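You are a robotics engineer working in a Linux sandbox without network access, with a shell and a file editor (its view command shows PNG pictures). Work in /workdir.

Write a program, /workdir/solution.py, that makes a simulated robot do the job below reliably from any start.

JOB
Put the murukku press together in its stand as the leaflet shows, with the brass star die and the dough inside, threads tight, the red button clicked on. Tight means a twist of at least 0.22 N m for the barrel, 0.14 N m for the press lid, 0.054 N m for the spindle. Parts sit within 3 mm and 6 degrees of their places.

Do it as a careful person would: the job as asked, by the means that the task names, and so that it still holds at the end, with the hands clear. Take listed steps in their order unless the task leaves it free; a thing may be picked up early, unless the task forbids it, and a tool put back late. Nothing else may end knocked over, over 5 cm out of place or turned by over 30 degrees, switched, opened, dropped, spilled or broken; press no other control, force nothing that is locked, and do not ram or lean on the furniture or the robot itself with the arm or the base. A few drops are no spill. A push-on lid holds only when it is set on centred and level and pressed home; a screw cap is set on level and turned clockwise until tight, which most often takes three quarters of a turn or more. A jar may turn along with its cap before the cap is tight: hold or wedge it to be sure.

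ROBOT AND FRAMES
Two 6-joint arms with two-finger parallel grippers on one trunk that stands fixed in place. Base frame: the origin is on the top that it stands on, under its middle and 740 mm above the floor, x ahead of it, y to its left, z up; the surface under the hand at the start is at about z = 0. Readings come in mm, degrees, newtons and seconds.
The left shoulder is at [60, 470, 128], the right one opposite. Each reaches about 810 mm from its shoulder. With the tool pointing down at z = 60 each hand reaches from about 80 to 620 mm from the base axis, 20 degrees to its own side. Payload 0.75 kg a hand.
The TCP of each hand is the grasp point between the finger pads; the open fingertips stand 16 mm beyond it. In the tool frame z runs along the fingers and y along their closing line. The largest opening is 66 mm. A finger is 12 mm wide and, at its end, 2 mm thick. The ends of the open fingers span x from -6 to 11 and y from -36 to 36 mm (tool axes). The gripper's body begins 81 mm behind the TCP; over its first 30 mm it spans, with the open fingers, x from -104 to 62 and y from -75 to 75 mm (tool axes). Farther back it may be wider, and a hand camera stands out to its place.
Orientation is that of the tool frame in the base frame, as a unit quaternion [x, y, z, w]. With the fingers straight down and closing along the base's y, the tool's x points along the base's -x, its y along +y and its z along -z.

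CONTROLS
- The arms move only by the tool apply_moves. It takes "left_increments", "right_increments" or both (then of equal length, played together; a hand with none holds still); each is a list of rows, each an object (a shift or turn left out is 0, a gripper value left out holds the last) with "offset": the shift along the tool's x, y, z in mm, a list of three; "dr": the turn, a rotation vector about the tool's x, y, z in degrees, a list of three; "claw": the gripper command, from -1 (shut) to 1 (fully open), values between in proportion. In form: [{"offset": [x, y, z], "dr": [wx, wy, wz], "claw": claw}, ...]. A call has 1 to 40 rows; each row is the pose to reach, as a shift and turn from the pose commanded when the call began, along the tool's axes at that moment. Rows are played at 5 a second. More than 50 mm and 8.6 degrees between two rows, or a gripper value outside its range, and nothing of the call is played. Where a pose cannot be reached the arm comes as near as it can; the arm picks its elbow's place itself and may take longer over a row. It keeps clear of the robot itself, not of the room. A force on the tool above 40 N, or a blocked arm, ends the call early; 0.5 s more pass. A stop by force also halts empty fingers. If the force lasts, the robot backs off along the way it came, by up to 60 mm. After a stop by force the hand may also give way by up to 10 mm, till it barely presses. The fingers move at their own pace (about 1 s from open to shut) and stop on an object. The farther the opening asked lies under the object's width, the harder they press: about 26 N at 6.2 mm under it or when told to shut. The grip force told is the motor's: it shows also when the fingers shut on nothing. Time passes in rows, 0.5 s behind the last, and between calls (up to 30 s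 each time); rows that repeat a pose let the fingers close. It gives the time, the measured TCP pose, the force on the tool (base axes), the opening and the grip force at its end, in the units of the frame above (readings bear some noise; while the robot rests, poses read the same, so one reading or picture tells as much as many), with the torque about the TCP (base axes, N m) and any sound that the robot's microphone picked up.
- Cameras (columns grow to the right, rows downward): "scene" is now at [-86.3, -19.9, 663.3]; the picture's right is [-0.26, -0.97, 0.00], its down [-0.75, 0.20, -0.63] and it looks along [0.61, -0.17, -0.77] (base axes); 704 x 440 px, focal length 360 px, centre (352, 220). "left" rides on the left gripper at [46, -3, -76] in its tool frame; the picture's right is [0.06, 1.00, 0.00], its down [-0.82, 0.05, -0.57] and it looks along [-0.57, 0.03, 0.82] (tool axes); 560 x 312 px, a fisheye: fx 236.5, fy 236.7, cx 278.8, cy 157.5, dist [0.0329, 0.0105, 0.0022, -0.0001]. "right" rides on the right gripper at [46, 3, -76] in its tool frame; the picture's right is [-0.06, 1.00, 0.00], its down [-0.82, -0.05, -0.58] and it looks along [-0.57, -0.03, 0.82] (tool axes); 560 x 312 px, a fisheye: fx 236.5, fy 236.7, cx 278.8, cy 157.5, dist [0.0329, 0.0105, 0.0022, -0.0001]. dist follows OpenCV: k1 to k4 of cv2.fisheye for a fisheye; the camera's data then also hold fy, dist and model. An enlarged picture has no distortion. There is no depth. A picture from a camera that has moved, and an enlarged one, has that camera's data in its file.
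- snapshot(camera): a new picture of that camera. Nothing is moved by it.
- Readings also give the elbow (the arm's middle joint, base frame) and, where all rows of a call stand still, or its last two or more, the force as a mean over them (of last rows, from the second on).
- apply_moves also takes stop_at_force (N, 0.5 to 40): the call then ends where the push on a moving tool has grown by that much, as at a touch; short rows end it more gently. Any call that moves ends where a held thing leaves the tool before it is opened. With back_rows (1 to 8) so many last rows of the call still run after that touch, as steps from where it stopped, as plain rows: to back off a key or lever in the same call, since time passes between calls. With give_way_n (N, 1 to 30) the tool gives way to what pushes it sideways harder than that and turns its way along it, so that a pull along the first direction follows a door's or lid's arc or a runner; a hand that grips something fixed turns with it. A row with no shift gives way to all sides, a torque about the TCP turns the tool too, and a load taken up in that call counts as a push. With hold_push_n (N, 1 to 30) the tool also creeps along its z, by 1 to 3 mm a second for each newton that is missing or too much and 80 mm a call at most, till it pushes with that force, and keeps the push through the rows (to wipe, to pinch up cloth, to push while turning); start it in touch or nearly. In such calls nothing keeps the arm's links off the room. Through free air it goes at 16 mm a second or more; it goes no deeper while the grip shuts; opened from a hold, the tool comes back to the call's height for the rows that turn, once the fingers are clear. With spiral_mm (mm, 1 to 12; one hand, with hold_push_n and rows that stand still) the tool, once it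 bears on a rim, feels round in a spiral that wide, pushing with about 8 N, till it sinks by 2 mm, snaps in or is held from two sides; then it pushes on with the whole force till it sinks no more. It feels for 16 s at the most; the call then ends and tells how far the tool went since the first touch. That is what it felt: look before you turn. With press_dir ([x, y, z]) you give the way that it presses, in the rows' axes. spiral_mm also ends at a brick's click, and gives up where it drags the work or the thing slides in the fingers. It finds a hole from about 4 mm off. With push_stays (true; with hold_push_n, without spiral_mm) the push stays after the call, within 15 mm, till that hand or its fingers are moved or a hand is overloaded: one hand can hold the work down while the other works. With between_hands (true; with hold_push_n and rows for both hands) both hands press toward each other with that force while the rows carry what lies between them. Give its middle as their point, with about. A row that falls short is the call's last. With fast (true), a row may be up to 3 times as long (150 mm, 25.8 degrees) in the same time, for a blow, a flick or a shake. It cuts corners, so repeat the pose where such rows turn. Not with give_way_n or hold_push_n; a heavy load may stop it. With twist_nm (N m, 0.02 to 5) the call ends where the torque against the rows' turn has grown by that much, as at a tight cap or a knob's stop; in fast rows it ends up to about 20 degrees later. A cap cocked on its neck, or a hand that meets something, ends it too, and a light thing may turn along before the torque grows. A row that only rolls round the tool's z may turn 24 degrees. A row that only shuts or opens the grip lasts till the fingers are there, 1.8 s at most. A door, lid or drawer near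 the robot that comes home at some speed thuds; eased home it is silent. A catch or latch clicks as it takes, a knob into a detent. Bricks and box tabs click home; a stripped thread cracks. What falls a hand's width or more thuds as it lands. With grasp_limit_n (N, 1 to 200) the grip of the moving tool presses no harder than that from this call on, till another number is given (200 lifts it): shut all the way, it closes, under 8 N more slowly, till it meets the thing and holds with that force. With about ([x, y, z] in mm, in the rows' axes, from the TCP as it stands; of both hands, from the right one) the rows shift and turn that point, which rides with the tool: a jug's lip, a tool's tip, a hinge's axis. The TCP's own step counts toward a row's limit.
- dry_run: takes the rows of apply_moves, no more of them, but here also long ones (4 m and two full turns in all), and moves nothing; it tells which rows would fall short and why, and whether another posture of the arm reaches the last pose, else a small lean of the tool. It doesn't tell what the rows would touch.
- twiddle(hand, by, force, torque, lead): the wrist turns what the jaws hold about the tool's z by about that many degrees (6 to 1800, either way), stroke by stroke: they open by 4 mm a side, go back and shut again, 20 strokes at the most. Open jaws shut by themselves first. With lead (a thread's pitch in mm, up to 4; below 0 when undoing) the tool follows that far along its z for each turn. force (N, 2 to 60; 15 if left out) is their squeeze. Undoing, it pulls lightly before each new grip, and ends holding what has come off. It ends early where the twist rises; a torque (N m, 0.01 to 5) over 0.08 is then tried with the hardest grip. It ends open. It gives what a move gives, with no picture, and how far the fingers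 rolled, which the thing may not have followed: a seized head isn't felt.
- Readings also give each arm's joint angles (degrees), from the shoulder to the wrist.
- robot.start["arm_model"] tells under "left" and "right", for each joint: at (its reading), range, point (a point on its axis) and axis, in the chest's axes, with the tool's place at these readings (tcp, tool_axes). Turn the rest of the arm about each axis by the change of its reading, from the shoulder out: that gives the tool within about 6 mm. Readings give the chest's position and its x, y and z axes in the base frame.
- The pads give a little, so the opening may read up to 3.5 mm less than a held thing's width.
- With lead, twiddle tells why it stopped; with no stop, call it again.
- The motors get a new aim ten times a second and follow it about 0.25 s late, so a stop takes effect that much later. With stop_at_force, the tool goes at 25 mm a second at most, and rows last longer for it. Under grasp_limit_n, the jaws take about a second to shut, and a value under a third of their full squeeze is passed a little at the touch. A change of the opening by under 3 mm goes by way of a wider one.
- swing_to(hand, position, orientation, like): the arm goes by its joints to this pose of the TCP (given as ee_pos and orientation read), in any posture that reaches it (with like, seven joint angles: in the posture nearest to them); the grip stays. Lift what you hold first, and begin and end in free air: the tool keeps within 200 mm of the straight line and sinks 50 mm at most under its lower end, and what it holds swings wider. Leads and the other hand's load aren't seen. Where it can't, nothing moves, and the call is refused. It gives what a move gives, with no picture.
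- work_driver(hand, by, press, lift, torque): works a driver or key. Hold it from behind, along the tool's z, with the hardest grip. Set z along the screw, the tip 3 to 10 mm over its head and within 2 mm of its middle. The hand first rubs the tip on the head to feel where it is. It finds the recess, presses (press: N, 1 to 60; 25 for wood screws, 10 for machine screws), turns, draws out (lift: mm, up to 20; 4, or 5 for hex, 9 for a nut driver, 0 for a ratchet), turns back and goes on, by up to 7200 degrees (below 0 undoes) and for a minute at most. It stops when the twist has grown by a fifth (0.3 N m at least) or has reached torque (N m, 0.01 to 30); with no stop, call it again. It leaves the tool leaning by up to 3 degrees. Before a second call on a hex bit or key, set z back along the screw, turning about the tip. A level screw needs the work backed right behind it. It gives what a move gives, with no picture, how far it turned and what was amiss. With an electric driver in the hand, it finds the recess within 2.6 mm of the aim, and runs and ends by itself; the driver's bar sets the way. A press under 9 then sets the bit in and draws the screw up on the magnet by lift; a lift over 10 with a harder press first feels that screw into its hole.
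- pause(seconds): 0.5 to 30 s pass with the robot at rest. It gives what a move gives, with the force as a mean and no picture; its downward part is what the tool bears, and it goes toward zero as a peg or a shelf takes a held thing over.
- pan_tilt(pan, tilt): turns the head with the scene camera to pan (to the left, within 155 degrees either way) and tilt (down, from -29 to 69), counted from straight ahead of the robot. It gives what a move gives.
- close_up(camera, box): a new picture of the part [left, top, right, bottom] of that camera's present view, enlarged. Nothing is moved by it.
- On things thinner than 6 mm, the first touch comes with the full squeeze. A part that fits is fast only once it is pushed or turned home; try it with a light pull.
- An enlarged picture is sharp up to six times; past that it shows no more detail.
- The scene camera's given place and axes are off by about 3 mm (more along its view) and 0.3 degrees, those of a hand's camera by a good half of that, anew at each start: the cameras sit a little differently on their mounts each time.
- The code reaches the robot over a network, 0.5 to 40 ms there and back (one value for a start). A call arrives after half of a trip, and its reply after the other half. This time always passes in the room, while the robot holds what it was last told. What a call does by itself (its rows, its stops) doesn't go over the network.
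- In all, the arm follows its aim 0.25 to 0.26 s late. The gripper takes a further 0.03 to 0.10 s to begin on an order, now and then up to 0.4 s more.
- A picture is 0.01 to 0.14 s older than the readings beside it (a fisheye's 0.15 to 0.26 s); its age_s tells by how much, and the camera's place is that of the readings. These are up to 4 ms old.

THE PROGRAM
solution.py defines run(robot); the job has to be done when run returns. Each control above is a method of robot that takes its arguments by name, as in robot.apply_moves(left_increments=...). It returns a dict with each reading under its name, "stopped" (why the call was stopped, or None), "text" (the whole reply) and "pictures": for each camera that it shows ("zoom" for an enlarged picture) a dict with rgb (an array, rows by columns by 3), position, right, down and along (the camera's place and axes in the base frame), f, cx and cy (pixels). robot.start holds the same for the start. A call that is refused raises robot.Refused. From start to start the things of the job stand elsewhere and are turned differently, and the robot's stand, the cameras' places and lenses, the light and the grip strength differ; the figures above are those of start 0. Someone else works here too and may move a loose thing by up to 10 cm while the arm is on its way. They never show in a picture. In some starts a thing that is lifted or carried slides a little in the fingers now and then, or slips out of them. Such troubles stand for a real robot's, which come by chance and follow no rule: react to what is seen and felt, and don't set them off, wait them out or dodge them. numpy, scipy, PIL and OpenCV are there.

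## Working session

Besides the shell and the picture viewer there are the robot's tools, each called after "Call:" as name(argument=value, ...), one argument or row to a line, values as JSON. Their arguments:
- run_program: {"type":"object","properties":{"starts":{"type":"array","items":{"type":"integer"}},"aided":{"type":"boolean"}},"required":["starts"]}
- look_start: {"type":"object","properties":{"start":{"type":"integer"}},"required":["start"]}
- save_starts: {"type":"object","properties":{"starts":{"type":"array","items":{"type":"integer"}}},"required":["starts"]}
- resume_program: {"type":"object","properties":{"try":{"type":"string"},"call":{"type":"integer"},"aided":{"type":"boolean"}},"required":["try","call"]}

Start 0 reads:
time: 0.0
left_ee_pos: [286.7, 34.2, 256.9]
left_orientation: [0.004, 1.0, 0.011, -0.005]
left_wrist_force: [-0.7, 0.4, -0.1]
left_torque: [-0.03, -0.04, 0.03]
left_gripper_width: 66.1
left_grip_force: 0.1
left_joint angles: [62.5, 34.4, 0.0, 33.1, 0.1, 113.8, 62.1]
left_elbow: [160.5, 276.5, 341.7]
right_ee_pos: [318.1, -359.2, 340.9]
right_orientation: [0.001, 1.0, -0.003, -0.007]
right_wrist_force: [0.8, 0.4, -0.1]
right_torque: [-0.03, 0.0, -0.02]
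right_gripper_width: 66.2
right_grip_force: 0.0
right_joint angles: [23.2, -10.6, 0.0, 79.8, 0.1, 111.7, 23.2]
right_elbow: [59.8, -468.3, 433.9]
chest position: [-0.1, -0.2, 128.0]
chest axes: [[1.0, -0.0002, 0.0], [0.0002, 1.0, 0.0], [0.0, 0.0, 1.0]]
head pan, tilt: [-15.1, 50.7]
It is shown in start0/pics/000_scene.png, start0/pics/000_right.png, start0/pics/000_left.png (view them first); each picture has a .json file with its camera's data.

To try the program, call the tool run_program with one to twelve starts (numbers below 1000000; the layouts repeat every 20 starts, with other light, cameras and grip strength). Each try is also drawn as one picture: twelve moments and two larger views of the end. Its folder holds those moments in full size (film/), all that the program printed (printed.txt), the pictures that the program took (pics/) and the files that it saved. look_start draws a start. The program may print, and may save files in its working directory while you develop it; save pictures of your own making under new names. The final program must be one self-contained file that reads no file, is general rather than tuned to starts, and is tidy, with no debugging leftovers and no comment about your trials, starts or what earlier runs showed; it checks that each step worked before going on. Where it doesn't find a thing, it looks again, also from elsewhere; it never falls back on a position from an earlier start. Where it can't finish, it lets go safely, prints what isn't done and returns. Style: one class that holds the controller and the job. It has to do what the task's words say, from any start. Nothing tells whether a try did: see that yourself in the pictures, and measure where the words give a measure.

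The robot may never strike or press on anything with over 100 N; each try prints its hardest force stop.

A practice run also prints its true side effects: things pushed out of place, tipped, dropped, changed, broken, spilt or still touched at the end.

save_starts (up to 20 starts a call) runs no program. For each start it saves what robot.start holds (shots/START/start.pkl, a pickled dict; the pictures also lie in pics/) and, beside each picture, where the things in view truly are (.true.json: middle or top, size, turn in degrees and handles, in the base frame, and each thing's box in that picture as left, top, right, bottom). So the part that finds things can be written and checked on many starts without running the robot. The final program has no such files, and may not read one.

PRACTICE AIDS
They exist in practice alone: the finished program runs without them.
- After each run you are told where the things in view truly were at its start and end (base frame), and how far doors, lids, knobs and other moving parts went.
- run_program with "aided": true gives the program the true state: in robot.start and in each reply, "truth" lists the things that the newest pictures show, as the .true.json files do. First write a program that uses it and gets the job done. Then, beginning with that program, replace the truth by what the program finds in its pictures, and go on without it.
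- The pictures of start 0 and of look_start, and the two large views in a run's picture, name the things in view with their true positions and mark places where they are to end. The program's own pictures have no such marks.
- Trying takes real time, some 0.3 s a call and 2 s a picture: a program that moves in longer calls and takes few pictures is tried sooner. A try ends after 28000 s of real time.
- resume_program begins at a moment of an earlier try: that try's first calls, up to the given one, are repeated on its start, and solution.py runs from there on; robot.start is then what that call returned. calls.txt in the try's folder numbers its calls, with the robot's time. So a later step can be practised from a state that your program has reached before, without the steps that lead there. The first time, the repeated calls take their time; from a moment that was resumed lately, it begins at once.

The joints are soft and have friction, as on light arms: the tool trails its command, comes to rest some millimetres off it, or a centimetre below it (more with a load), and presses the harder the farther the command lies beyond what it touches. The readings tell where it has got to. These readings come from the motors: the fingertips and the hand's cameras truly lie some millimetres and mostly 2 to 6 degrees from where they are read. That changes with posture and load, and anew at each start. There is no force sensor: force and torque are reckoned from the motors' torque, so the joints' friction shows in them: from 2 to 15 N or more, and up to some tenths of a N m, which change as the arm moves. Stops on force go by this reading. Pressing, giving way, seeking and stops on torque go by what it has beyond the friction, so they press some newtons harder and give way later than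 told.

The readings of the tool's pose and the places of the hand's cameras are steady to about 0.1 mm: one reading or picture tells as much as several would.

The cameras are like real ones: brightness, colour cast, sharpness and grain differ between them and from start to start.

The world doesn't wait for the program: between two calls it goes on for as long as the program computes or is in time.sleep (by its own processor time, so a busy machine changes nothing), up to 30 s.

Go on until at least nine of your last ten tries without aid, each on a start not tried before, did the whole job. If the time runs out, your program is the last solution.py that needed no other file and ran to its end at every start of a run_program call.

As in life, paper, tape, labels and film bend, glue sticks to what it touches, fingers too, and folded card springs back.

```bash
cd /workdir; ls -laR . | head -50; nproc; free -g; python3 -c "import sys, numpy, scipy, cv2, PIL; print(sys.version, numpy.__version__, scipy.__version__, cv2.__version__, PIL.__version__)"; pip list 2>/dev/null
```

```text
.:
total 16
drwxr-xr-x  4 agent agent 4096 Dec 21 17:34 .
drwxr-xr-x 22 root  root  4096 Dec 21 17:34 ..
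drwxr-xr-x  2 agent agent 4096 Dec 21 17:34 pics
drwxr-xr-x  3 agent agent 4096 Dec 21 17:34 start0

./pics:
total 8
drwxr-xr-x 2 agent agent 4096 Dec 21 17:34 .
drwxr-xr-x 4 agent agent 4096 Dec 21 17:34 ..

./start0:
total 12
drwxr-xr-x 3 agent agent 4096 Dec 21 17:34 .
drwxr-xr-x 4 agent agent 4096 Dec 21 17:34 ..
drwxr-xr-x 2 agent agent 4096 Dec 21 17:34 pics

./start0/pics:
total 880
drwxr-xr-x 2 agent agent   4096 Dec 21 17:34 .
drwxr-xr-x 3 agent agent   4096 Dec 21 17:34 ..
-rw-r--r-- 1 agent agent    267 Jan  1  1970 000_left.json
-rw-r--r-- 1 agent agent 232635 Jan  1  1970 000_left.png
-rw-r--r-- 1 agent agent    273 Jan  1  1970 000_right.json
-rw-r--r-- 1 agent agent 219785 Jan  1  1970 000_right.png
-rw-r--r-- 1 agent agent    196 Jan  1  1970 000_scene.json
-rw-r--r-- 1 agent agent 425085 Jan  1  1970 000_scene.png
2
               total        used        free      shared  buff/cache   available
Mem:               3           0           3           0           0           3
Swap:              0           0           0
3.13.15 (main, Aug  5 2026, 12:25:43) [GCC 15.3.0] 2.3.5 1.16.1 4.12.0 12.3.0
```

View /workdir/start0/pics/000_scene.png

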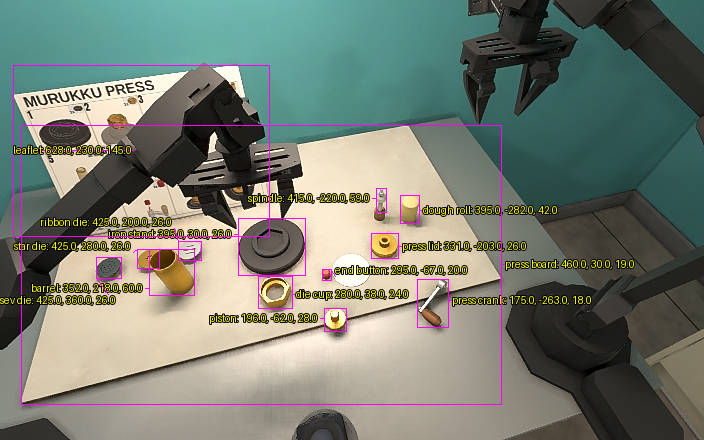

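View /workdir/start0/pics/000_right.png

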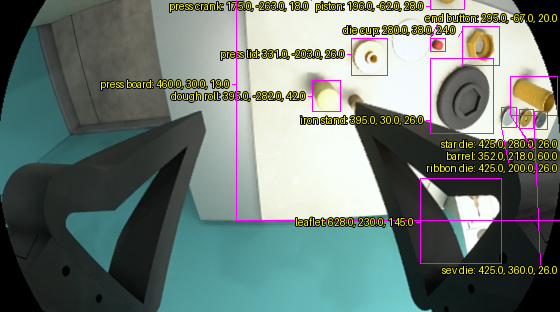

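View /workdir/start0/pics/000_left.png

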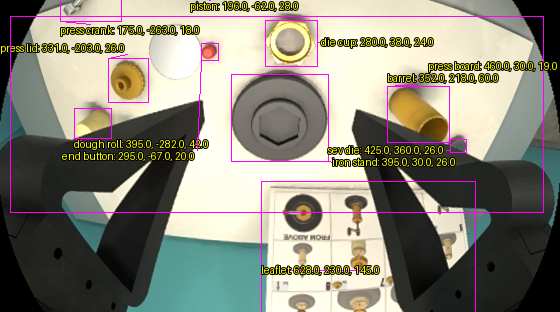

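Call:
save_starts(
  starts=[0,1,2,3,4,5,6,7,8,9,10,11,12,13,14,15,16,17,18,19],
)

```text
shots/0: start.pkl, pics/000_scene.true.json, pics/000_right.true.json, pics/000_left.true.json
shots/1: start.pkl, pics/000_scene.true.json, pics/000_right.true.json, pics/000_left.true.json
shots/2: start.pkl, pics/000_scene.true.json, pics/000_right.true.json, pics/000_left.true.json
shots/3: start.pkl, pics/000_scene.true.json, pics/000_right.true.json, pics/000_left.true.json
shots/4: start.pkl, pics/000_scene.true.json, pics/000_right.true.json, pics/000_left.true.json
shots/5: start.pkl, pics/000_scene.true.json, pics/000_right.true.json, pics/000_left.true.json
shots/6: start.pkl, pics/000_scene.true.json, pics/000_right.true.json, pics/000_left.true.json
shots/7: start.pkl, pics/000_scene.true.json, pics/000_right.true.json, pics/000_left.true.json
shots/8: start.pkl, pics/000_scene.true.json, pics/000_right.true.json, pics/000_left.true.json
shots/9: start.pkl, pics/000_scene.true.json, pics/000_right.true.json, pics/000_left.true.json
shots/10: start.pkl, pics/000_scene.true.json, pics/000_right.true.json, pics/000_left.true.json
shots/11: start.pkl, pics/000_scene.true.json, pics/000_right.true.json, pics/000_left.true.json
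shots/12: start.pkl, pics/000_scene.true.json, pics/000_right.true.json, pics/000_left.true.json
shots/13: start.pkl, pics/000_scene.true.json, pics/000_right.true.json, pics/000_left.true.json
shots/14: start.pkl, pics/000_scene.true.json, pics/000_right.true.json, pics/000_left.true.json
shots/15: start.pkl, pics/000_scene.true.json, pics/000_right.true.json, pics/000_left.true.json
shots/16: start.pkl, pics/000_scene.true.json, pics/000_right.true.json, pics/000_left.true.json
shots/17: start.pkl, pics/000_scene.true.json, pics/000_right.true.json, pics/000_left.true.json
shots/18: start.pkl, pics/000_scene.true.json, pics/000_right.true.json, pics/000_left.true.json
shots/19: start.pkl, pics/000_scene.true.json, pics/000_right.true.json, pics/000_left.true.json
```

```bash
cd /workdir; cat start0/pics/*.json; ls -R shots | head -40
```

```text
{"position": [240.6, 29.8, 332.5], "right": [-0.053, 0.9983, 0.0207], "down": [0.8236, 0.032, 0.5662], "along": [0.5646, 0.0471, -0.824], "f": 236.5, "cx": 278.8, "cy": 157.5, "fy": 236.7, "dist": [0.0329, 0.0105, 0.0022, -0.0001], "model": "fisheye", "age_s": 0.228}{"position": [272.7, -357.5, 416.7], "right": [0.0595, 0.9982, -0.0059], "down": [0.825, -0.0459, 0.5632], "along": [0.5619, -0.0384, -0.8263], "f": 236.5, "cx": 278.8, "cy": 157.5, "fy": 236.7, "dist": [0.0329, 0.0105, 0.0022, -0.0001], "model": "fisheye", "age_s": 0.243}{"position": [-86.3, -19.9, 663.3], "right": [-0.2614, -0.9652, 0.0], "down": [-0.7467, 0.2022, -0.6337], "along": [0.6117, -0.1656, -0.7736], "f": 359.7, "cx": 352.0, "cy": 220.0, "age_s": 0.038}shots:
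0
1
10
11
12
13
14
15
16
17
18
19
2
3
4
5
6
7
8
9

shots/0:
pics
start.pkl

shots/0/pics:
000_left.json
000_left.png
000_left.true.json
000_right.json
000_right.png
000_right.true.json
000_scene.json
000_scene.png
000_scene.true.json

shots/1:
pics
start.pkl
```

```bash
cd /workdir; cat shots/0/pics/000_scene.true.json; echo; python3 -c "
import pickle
d=pickle.load(open('shots/0/start.pkl','rb'))
for k,v in d.items():
    if k=='pictures':
        for c,p in v.items(): print(c,{a:(b if a!='rgb' else b.shape) for a,b in p.items()})
    else: print(k,':',v)
"
```

```text
{"time_s": 0.0, "things": [{"name": "die cup", "centre": [280.0, 38.0, 24.0], "size": [54.0, 62.0, 24.0], "yaw": -2.0, "tilt": 0, "foot_top_z": [12.0, 36.0], "box": [258, 276, 292, 308]}, {"name": "star die", "centre": [425.0, 280.0, 26.0], "size": [47.0, 47.0, 3.0], "yaw": -90.0, "tilt": 0, "foot_top_z": [24.0, 27.0], "box": [137, 249, 159, 268]}, {"name": "dough roll", "centre": [395.0, -282.0, 42.0], "size": [38.0, 38.0, 60.0], "yaw": 179.0, "tilt": 0, "foot_top_z": [12.0, 72.0], "box": [400, 195, 419, 223]}, {"name": "piston", "centre": [196.0, -62.0, 28.0], "size": [41.0, 41.0, 32.0], "yaw": 110.0, "tilt": 0, "foot_top_z": [12.0, 44.0], "box": [324, 308, 346, 331]}, {"name": "press crank", "centre": [175.0, -263.0, 18.0], "size": [85.0, 23.0, 47.0], "yaw": 122.0, "tilt": 87, "foot_top_z": [-5.0, 41.0], "box": [417, 279, 448, 327]}, {"name": "barrel", "centre": [352.0, 218.0, 60.0], "size": [48.0, 48.0, 95.0], "yaw": 50.0, "tilt": 0, "foot_top_z": [12.0, 107.0], "box": [149, 249, 194, 295]}, {"name": "press lid", "centre": [331.0, -203.0, 26.0], "size": [57.0, 57.0, 28.0], "yaw": 109.0, "tilt": 0, "foot_top_z": [12.0, 40.0], "box": [371, 233, 398, 258]}, {"name": "spindle", "centre": [415.0, -220.0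, 59.0], "size": [22.0, 22.0, 94.0], "yaw": -90.0, "tilt": 0, "foot_top_z": [12.0, 106.0], "box": [376, 188, 386, 212]}, {"name": "end button", "centre": [295.0, -67.0, 20.0], "size": [18.0, 18.0, 16.0], "yaw": 25.0, "tilt": 0, "foot_top_z": [12.0, 28.0], "box": [322, 269, 331, 280]}, {"name": "iron stand", "centre": [395.0, 30.0, 26.0], "size": [140.0, 140.0, 28.0], "yaw": -90.0, "tilt": 0, "foot_top_z": [12.0, 40.0], "box": [238, 218, 305, 275]}, {"name": "press board", "centre": [460.0, 30.0, 19.0], "size": [880.0, 530.0, 37.0], "yaw": -90.0, "tilt": 0, "foot_top_z": [0.0, 37.0], "box": [21, 125, 501, 404]}, {"name": "ribbon die", "centre": [425.0, 200.0, 26.0], "size": [47.0, 47.0, 3.0], "yaw": -90.0, "tilt": 0, "foot_top_z": [24.0, 27.0], "box": [178, 241, 201, 260]}, {"name": "leaflet", "centre": [628.0, 230.0, 145.0], "size": [420.0, 193.0, 265.0], "yaw": -90.0, "tilt": 0, "foot_top_z": [12.0, 277.0], "box": [13, 65, 269, 236]}, {"name": "sev die", "centre": [425.0, 360.0, 26.0], "size": [47.0, 47.0, 3.0], "yaw": -90.0, "tilt": 0, "foot_top_z": [24.0, 27.0], "box": [96, 257, 121, 278]}]}
stopped : None
text : time: 0.0
left_ee_pos: [286.7, 34.2, 256.9]
left_orientation: [0.004, 1.0, 0.011, -0.005]
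left_wrist_force: [-0.7, 0.4, -0.1]
left_torque: [-0.03, -0.04, 0.03]
left_gripper_width: 66.1
left_grip_force: 0.1
left_joint angles: [62.5, 34.4, 0.0, 33.1, 0.1, 113.8, 62.1]
left_elbow: [160.5, 276.5, 341.7]
right_ee_pos: [318.1, -359.2, 340.9]
right_orientation: [0.001, 1.0, -0.003, -0.007]
right_wrist_force: [0.8, 0.4, -0.1]
right_torque: [-0.03, 0.0, -0.02]
right_gripper_width: 66.2
right_grip_force: 0.0
right_joint angles: [23.2, -10.6, 0.0, 79.8, 0.1, 111.7, 23.2]
right_elbow: [59.8, -468.3, 433.9]
chest position: [-0.1, -0.2, 128.0]
chest axes: [[1.0, -0.0002, 0.0], [0.0002, 1.0, 0.0], [0.0, 0.0, 1.0]]
head pan, tilt: [-15.1, 50.7]
time : 0.0
left_ee_pos : [286.7, 34.2, 256.9]
left_orientation : [0.004, 1.0, 0.011, -0.005]
left_wrist_force : [-0.7, 0.4, -0.1]
left_torque : [-0.03, -0.04, 0.03]
left_gripper_width : 66.1
left_grip_force : 0.1
left_joint angles : [62.5, 34.4, 0.0, 33.1, 0.1, 113.8, 62.1]
left_elbow : [160.5, 276.5, 341.7]
right_ee_pos : [318.1, -359.2, 340.9]
right_orientation : [0.001, 1.0, -0.003, -0.007]
right_wrist_force : [0.8, 0.4, -0.1]
right_torque : [-0.03, 0.0, -0.02]
right_gripper_width : 66.2
right_grip_force : 0.0
right_joint angles : [23.2, -10.6, 0.0, 79.8, 0.1, 111.7, 23.2]
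right_elbow : [59.8, -468.3, 433.9]
chest position : [-0.1, -0.2, 128.0]
chest axes : [[1.0, -0.0002, 0.0], [0.0002, 1.0, 0.0], [0.0, 0.0, 1.0]]
head pan, tilt : [-15.1, 50.7]
scene {'position': array([-86.3, -19.9, 663.3]), 'right': array([-0.2614, -0.9652,  0.    ]), 'down': array([-0.7467,  0.2022, -0.6337]), 'along': array([ 0.6117, -0.1656, -0.7736]), 'f': 359.7, 'cx': 352.0, 'cy': 220.0, 'age_s': 0.038, 'rgb': (440, 704, 3)}
right {'position': array([ 272.7, -357.5,  416.7]), 'right': array([ 0.0595,  0.9982, -0.0059]), 'down': array([ 0.825 , -0.0459,  0.5632]), 'along': array([ 0.5619, -0.0384, -0.8263]), 'f': 236.5, 'cx': 278.8, 'cy': 157.5, 'fy': 236.7, 'dist': array([ 0.0329,  0.0105,  0.0022, -0.0001]), 'model': 'fisheye', 'age_s': 0.243, 'rgb': (312, 560, 3)}
left {'position': array([240.6,  29.8, 332.5]), 'right': array([-0.053 ,  0.9983,  0.0207]), 'down': array([0.8236, 0.032 , 0.5662]), 'along': array([ 0.5646,  0.0471, -0.824 ]), 'f': 236.5, 'cx': 278.8, 'cy': 157.5, 'fy': 236.7, 'dist': array([ 0.0329,  0.0105,  0.0022, -0.0001]), 'model': 'fisheye', 'age_s': 0.228, 'rgb': (312, 560, 3)}
arm_model : {'left': {'at': [62.51, 34.39, 0.0, 33.15, 0.08, 113.81, 62.05], 'range': [[-175.0, 175.0], [-104.0, 70.0], [0.0, 0.0], [2.0, 178.0], [-175.0, 175.0], [-105.0, 126.0], [-175.0, 175.0]], 'point': [[60.0, 470.0, -48.0], [60.0, 470.0, 0.0], [60.0, 470.0, 0.0], [160.9, 276.1, 214.0], [246.2, 112.2, 290.4], [288.9, 30.2, 328.6], [287.6, 32.3, 223.9]], 'axis': [[0.0, 0.0, -1.0], [0.8871, 0.4616, 0.0], [0.0, 0.0, 0.0], [0.8871, 0.4616, 0.0], [-0.4266, 0.8198, -0.3821], [0.8873, 0.4612, -0.0013], [0.0119, -0.0202, 0.9997]], 'slides': [False, False, False, False, False, False, False], 'tcp': [286.6, 34.2, 128.9], 'tool_axes': [[-0.9999, 0.0076, 0.0113], [0.0078, 0.9998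, 0.0201], [-0.0112, 0.0202, -0.9997]]}, 'right': {'at': [23.22, -10.56, 0.0, 79.76, 0.07, 111.68, 23.25], 'range': [[-175.0, 175.0], [-104.0, 70.0], [0.0, 0.0], [2.0, 178.0], [-175.0, 175.0], [-105.0, 126.0], [-175.0, 175.0]], 'point': [[60.0, -470.0, -48.0], [60.0, -470.0, 0.0], [60.0, -470.0, 0.0], [63.3, -468.6, 305.9], [235.1, -394.9, 376.9], [321.0, -358.0, 412.4], [319.5, -358.6, 307.7]], 'axis': [[0.0, 0.0, 1.0], [-0.3943, 0.919, 0.0], [0.0, 0.0, 0.0], [-0.3943, 0.919, 0.0], [0.8591, 0.3686, 0.3551], [-0.3947, 0.9188, 0.0011], [-0.0146, -0.0051, -0.9999]], 'slides': [False, False, False, False, False, False, False], 'tcp': [318.2, -359.0, 212.7], 'tool_axes': [[-0.9999, 0.0008, 0.0138], [0.0008, 1.0, -0.0051], [-0.0138, -0.0051, -0.9999]]}}
```

```bash
cd /workdir; mkdir -p tmp; python3 -c "
from PIL import Image
for k in range(0,20,10):
    W=Image.new('RGB',(704*3,440*4))
    for i in range(k,min(k+12,20)):
        W.paste(Image.open(f'shots/{i}/pics/000_scene.png'),(((i-k)%3)*704,((i-k)//3)*440))
    W.save(f'tmp/all{k}.png')
"
```

```text
(no output)
```

View /workdir/tmp/all0.png

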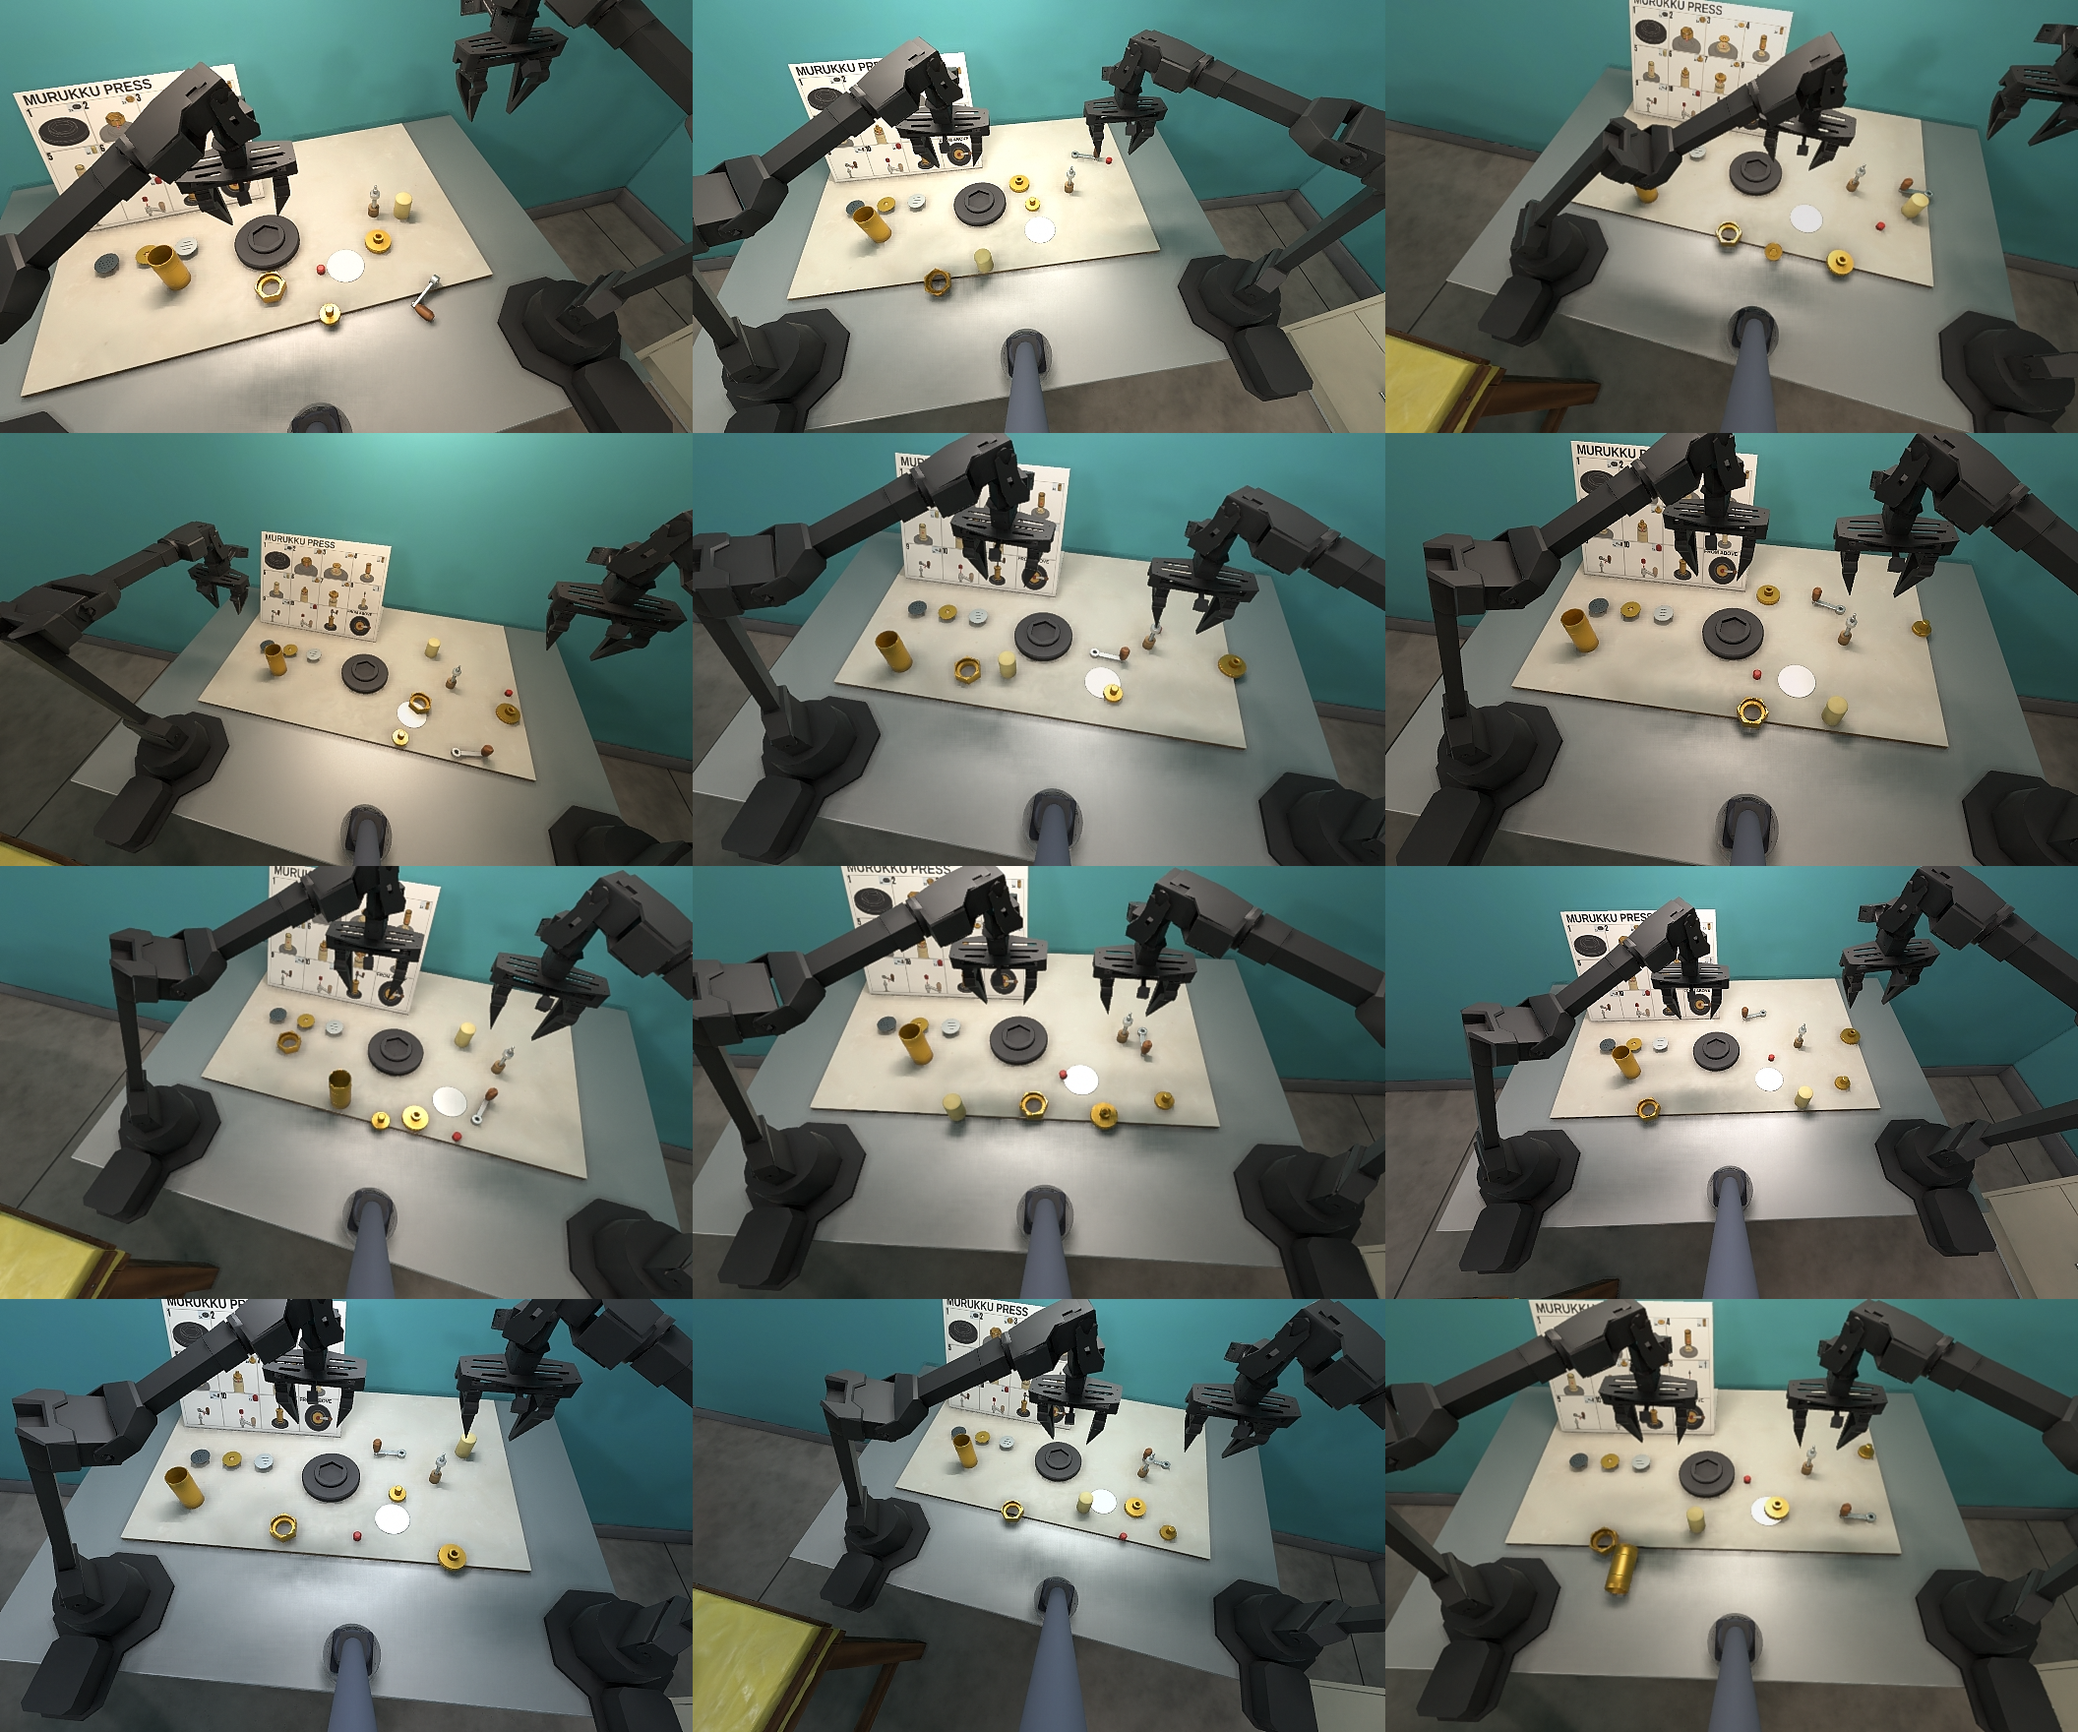

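```bash
cd /workdir; python3 -c "
import json,pickle
names=['iron stand','die cup','star die','ribbon die','sev die','barrel','dough roll','piston','press lid','spindle','press crank','end button','leaflet','press board']
for i in range(20):
    T={}
    for c in ['scene','left','right']:
        for t in json.load(open(f'shots/{i}/pics/000_{c}.true.json'))['things']: T[t['name']]=t
    d=pickle.load(open(f'shots/{i}/start.pkl','rb'))
    print(i,' | '.join(f\"{n[-7:]} {T[n]['centre'][0]:.0f},{T[n]['centre'][1]:.0f} y{T[n]['yaw']:.0f}\" if n in T else n+' ?' for n in names), set(T)-set(names))
    print('    ',d['left_ee_pos'],d['right_ee_pos'],d['head pan, tilt'],d['pictures']['scene']['position'], T['iron stand']['foot_top_z'])
"
```

```text
0 n stand 395,30 y-90 | die cup 280,38 y-2 | tar die 425,280 y-90 | bon die 425,200 y-90 | sev die 425,360 y-90 | barrel 352,218 y50 | gh roll 395,-282 y179 | piston 196,-62 y110 | ess lid 331,-203 y109 | spindle 415,-220 y-90 | s crank 175,-263 y122 |  button 295,-67 y25 | leaflet 628,230 y-90 | s board 460,30 y-90 set()
     [286.7, 34.2, 256.9] [318.1, -359.2, 340.9] [-15.1, 50.7] [-86.3 -19.9 663.3] [12.0, 40.0]
1 n stand 395,80 y-90 | die cup 184,182 y152 | tar die 425,330 y-90 | bon die 425,250 y-90 | sev die 425,410 y-90 | barrel 336,333 y-81 | gh roll 212,73 y2 | piston 373,-61 y46 | ess lid 451,-33 y89 | spindle 415,-170 y-90 | s crank 534,-247 y-108 |  button 505,-313 y81 | leaflet 628,280 y-90 | s board 460,80 y-90 set()
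     [338.3, 101.7, 249.4] [345.7, -234.0, 226.3] [-8.2, 56.3] [-90.  -10.1 655.9] [12.0, 40.0]
2 n stand 395,80 y-90 | die cup 200,101 y13 | tar die 425,330 y-90 | bon die 425,250 y-90 | sev die ? | barrel 260,329 y-172 | gh roll 376,-311 y-88 | piston 182,-8 y-144 | ess lid 196,-156 y47 | spindle 415,-170 y-90 | s crank 438,-327 y91 |  button 314,-243 y-106 | leaflet ? | s board 460,80 y-90 set()
     [287.8, -0.7, 223.4] [388.6, -356.6, 276.1] [14.7, 60.3] [-95.8  16.8 651.2] [12.0, 40.0]
3 n stand 395,80 y-90 | die cup 327,-86 y-96 | tar die 425,330 y-90 | bon die 425,250 y-90 | sev die 425,410 y-90 | barrel 348,338 y-107 | gh roll 525,-110 y55 | piston 219,-46 y-164 | ess lid 355,-318 y-20 | spindle 415,-170 y-90 | s crank 220,-213 y-80 |  button 424,-330 y-40 | leaflet 628,280 y-90 | s board 460,80 y-90 set()
     [394.9, 468.2, 202.1] [304.5, -287.2, 332.5] [13.9, 48.1] [-83.6  19.  666.7] [12.0, 40.0]
4 n stand 395,80 y-90 | die cup 268,230 y168 | tar die 425,330 y-90 | bon die 425,250 y-90 | sev die 425,410 y-90 | barrel 265,388 y-144 | gh roll 286,142 y-142 | piston 267,-92 y33 | ess lid 385,-357 y101 | spindle 415,-170 y-90 | s crank 364,-78 y-96 |  button 464,-194 y175 | leaflet 628,280 y-90 | s board 460,80 y-90 set()
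     [324.7, 139.1, 269.2] [313.3, -161.8, 225.7] [9.7, 55.2] [-89.1  12.1 657.3] [12.0, 40.0]
5 n stand 395,80 y-90 | die cup 204,14 y-179 | tar die 425,330 y-90 | bon die 425,250 y-90 | sev die 425,410 y-90 | barrel 321,400 y14 | gh roll 222,-140 y58 | piston 472,-348 y84 | ess lid 525,11 y-50 | spindle 415,-170 y-90 | s crank 513,-133 y71 |  button 294,14 y63 | leaflet 628,280 y-90 | s board 460,80 y-90 set()
     [341.0, 93.0, 259.8] [321.8, -143.0, 273.9] [8.3, 55.0] [-88.7  10.4 657.6] [12.0, 40.0]
6 n stand 395,30 y-90 | die cup 344,296 y-146 | tar die 425,280 y-90 | bon die 425,200 y-90 | sev die 425,360 y-90 | barrel 227,124 y-178 | gh roll 478,-129 y-131 | piston 199,23 y-176 | ess lid 226,-49 y159 | spindle 415,-220 y-90 | s crank 292,-191 y-19 |  button 209,-143 y-14 | leaflet 628,230 y-90 | s board 460,30 y-90 set()
     [340.2, 96.0, 258.2] [319.3, -151.0, 261.8] [15.9, 58.9] [-94.6  18.6 652.9] [12.0, 40.0]
7 n stand 395,80 y-90 | die cup 219,33 y70 | tar die 425,330 y-90 | bon die 425,250 y-90 | sev die 425,410 y-90 | barrel 339,303 y-103 | gh roll 197,195 y176 | piston 247,-248 y-35 | ess lid 204,-116 y-129 | spindle 415,-170 y-90 | s crank 403,-219 y177 |  button 301,-29 y35 | leaflet 628,280 y-90 | s board 460,80 y-90 set()
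     [338.5, 97.6, 224.5] [323.9, -139.0, 225.2] [2.9, 59.6] [-93.    3.4 652. ] [12.0, 40.0]
8 n stand 395,30 y-90 | die cup 205,208 y135 | tar die 425,280 y-90 | bon die 425,200 y-90 | sev die 425,360 y-90 | barrel 331,273 y-81 | gh roll 219,-198 y53 | piston 272,-322 y-147 | ess lid 440,-388 y-39 | spindle 415,-220 y-90 | s crank 539,-94 y104 |  button 365,-133 y-58 | leaflet 628,230 y-90 | s board 460,30 y-90 set()
     [346.8, 63.0, 223.8] [306.3, -284.5, 289.6] [-1.5, 58.9] [-92.1  -1.8 652.8] [12.0, 40.0]
9 n stand 395,80 y-90 | die cup 244,167 y94 | tar die 425,330 y-90 | bon die 425,250 y-90 | sev die 425,410 y-90 | barrel 303,391 y70 | gh roll 507,-246 y-151 | piston 359,-80 y5 | ess lid 208,-194 y81 | spindle 415,-170 y-90 | s crank 487,-58 y89 |  button 240,6 y-104 | leaflet 628,280 y-90 | s board 460,80 y-90 set()
     [340.6, 93.2, 256.9] [301.9, -184.9, 289.7] [4.8, 58.8] [-92.2   5.7 653. ] [12.0, 40.0]
10 n stand 395,80 y-90 | die cup 196,163 y74 | tar die 425,330 y-90 | bon die 425,250 y-90 | sev die ? | barrel 331,340 y-56 | gh roll 260,-21 y-158 | piston 239,-249 y-88 | ess lid 293,-159 y-179 | spindle 415,-170 y-90 | s crank 467,-204 y81 |  button 199,-136 y-123 | leaflet 628,280 y-90 | s board 460,80 y-90 set()
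     [283.2, 54.7, 260.1] [290.0, -202.6, 280.9] [14.4, 63.7] [-99.7  15.4 647.4] [12.0, 40.0]
11 n stand 395,80 y-90 | die cup 200,291 y-22 | tar die 425,330 y-90 | bon die 425,250 y-90 | sev die 425,410 y-90 | barrel 138,240 y88 | gh roll 249,92 y148 | piston 479,-331 y155 | ess lid 298,-89 y36 | spindle 415,-170 y-90 | s crank 283,-273 y85 |  button 380,-21 y-152 | leaflet 628,280 y-90 | s board 460,80 y-90 set()
     [322.3, 145.0, 225.2] [321.5, -146.5, 225.6] [1.6, 59.6] [-92.9   1.9 652. ] [12.0, 40.0]
12 n stand 395,80 y-90 | die cup 258,55 y41 | tar die 425,330 y-90 | bon die 425,250 y-90 | sev die 425,410 y-90 | barrel 294,313 y69 | gh roll 346,-98 y95 | piston 220,-211 y76 | ess lid 482,-119 y-164 | spindle 415,-170 y-90 | s crank 205,-118 y68 |  button 536,-236 y-33 | leaflet 628,280 y-90 | s board 460,80 y-90 set()
     [344.1, 76.7, 224.5] [360.4, -209.9, 225.5] [0.1, 53.2] [-8.610e+01  2.000e-01  6.599e+02] [12.0, 40.0]
13 n stand 345,30 y-90 | die cup 165,-134 y77 | tar die 375,280 y-90 | bon die 375,200 y-90 | sev die 375,360 y-90 | barrel 259,228 y-117 | gh roll 448,-276 y8 | piston 134,-236 y7 | ess lid 151,63 y106 | spindle 365,-220 y-90 | s crank 262,-358 y-149 |  button 352,-308 y99 | leaflet 578,230 y-90 | s board 410,30 y-90 set()
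     [288.2, -2.0, 223.8] [378.9, -400.0, 270.6] [-5.3, 59.2] [-92.7  -6.3 652.6] [12.0, 40.0]
14 n stand 395,-20 y-90 | die cup 332,320 y5 | tar die 425,230 y-90 | bon die 425,150 y-90 | sev die 425,310 y-90 | barrel 277,84 y-138 | gh roll 267,-79 y171 | piston 185,-280 y74 | ess lid 482,-245 y18 | spindle 415,-270 y-90 | s crank 202,-35 y95 |  button 473,-353 y142 | leaflet 628,180 y-90 | s board 460,-20 y-90 set()
     [341.1, 87.8, 224.5] [325.7, -261.5, 275.4] [-1.5, 47.9] [-81.2  -2.1 667. ] [12.0, 40.0]
15 n stand 395,80 y-90 | die cup 212,224 y82 | tar die 425,330 y-90 | bon die 425,250 y-90 | sev die 425,410 y-90 | barrel 218,373 y37 | gh roll 233,23 y81 | piston 428,-327 y1 | ess lid 517,-70 y81 | spindle 415,-170 y-90 | s crank 286,-286 y-41 |  button 493,-180 y-130 | leaflet 628,280 y-90 | s board 460,80 y-90 set()
     [331.0, 121.9, 225.1] [356.4, -217.9, 225.8] [3.0, 48.9] [-82.1   4.  665.7] [12.0, 40.0]
16 n stand 345,30 y-90 | die cup 212,379 y-91 | tar die 375,280 y-90 | bon die 375,200 y-90 | sev die 375,360 y-90 | barrel 169,159 y30 | gh roll 274,-389 y28 | piston 441,-292 y86 | ess lid 149,60 y-27 | spindle 365,-220 y-90 | s crank 360,-300 y-89 |  button 495,-110 y27 | leaflet 578,230 y-90 | s board 410,30 y-90 set()
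     [344.1, 75.2, 224.0] [289.8, -202.6, 283.2] [2.2, 65.8] [-100.3    2.3  645.2] [12.0, 40.0]
17 n stand 395,80 y-90 | die cup 202,-59 y104 | tar die 425,330 y-90 | bon die 425,250 y-90 | sev die 425,410 y-90 | barrel 258,150 y33 | gh roll 349,-97 y-143 | piston 263,-134 y-130 | ess lid 500,-97 y131 | spindle 415,-170 y-90 | s crank 449,-338 y-20 |  button 306,-295 y104 | leaflet 628,280 y-90 | s board 460,80 y-90 set()
     [394.6, 471.4, 201.8] [294.1, -297.9, 326.0] [-13.2, 57.7] [-92.5 -15.8 654.3] [12.0, 40.0]
18 n stand 395,80 y-90 | die cup 339,226 y-66 | tar die 425,330 y-90 | bon die 425,250 y-90 | sev die 425,410 y-90 | barrel 219,248 y-86 | gh roll 213,-82 y-63 | piston 466,-126 y-108 | ess lid 188,147 y58 | spindle 415,-170 y-90 | s crank 361,-320 y-168 |  button 424,-41 y-86 | leaflet 628,280 y-90 | s board 460,80 y-90 set()
     [319.0, 151.3, 225.3] [319.8, -147.6, 225.3] [-11.7, 59.4] [-94.  -13.7 652.3] [12.0, 40.0]
19 n stand 395,80 y-90 | die cup 261,56 y13 | tar die 425,330 y-90 | bon die 425,250 y-90 | sev die 425,410 y-90 | barrel 198,227 y-171 | gh roll 349,-136 y-152 | piston 525,-12 y26 | ess lid 494,-119 y-151 | spindle 415,-170 y-90 | s crank 371,-313 y-51 |  button 290,-6 y137 | leaflet 628,280 y-90 | s board 460,80 y-90 set()
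     [346.8, 63.9, 223.4] [326.4, -260.4, 226.8] [-13.4, 51.1] [-86.1 -17.5 662.7] [12.0, 40.0]
```

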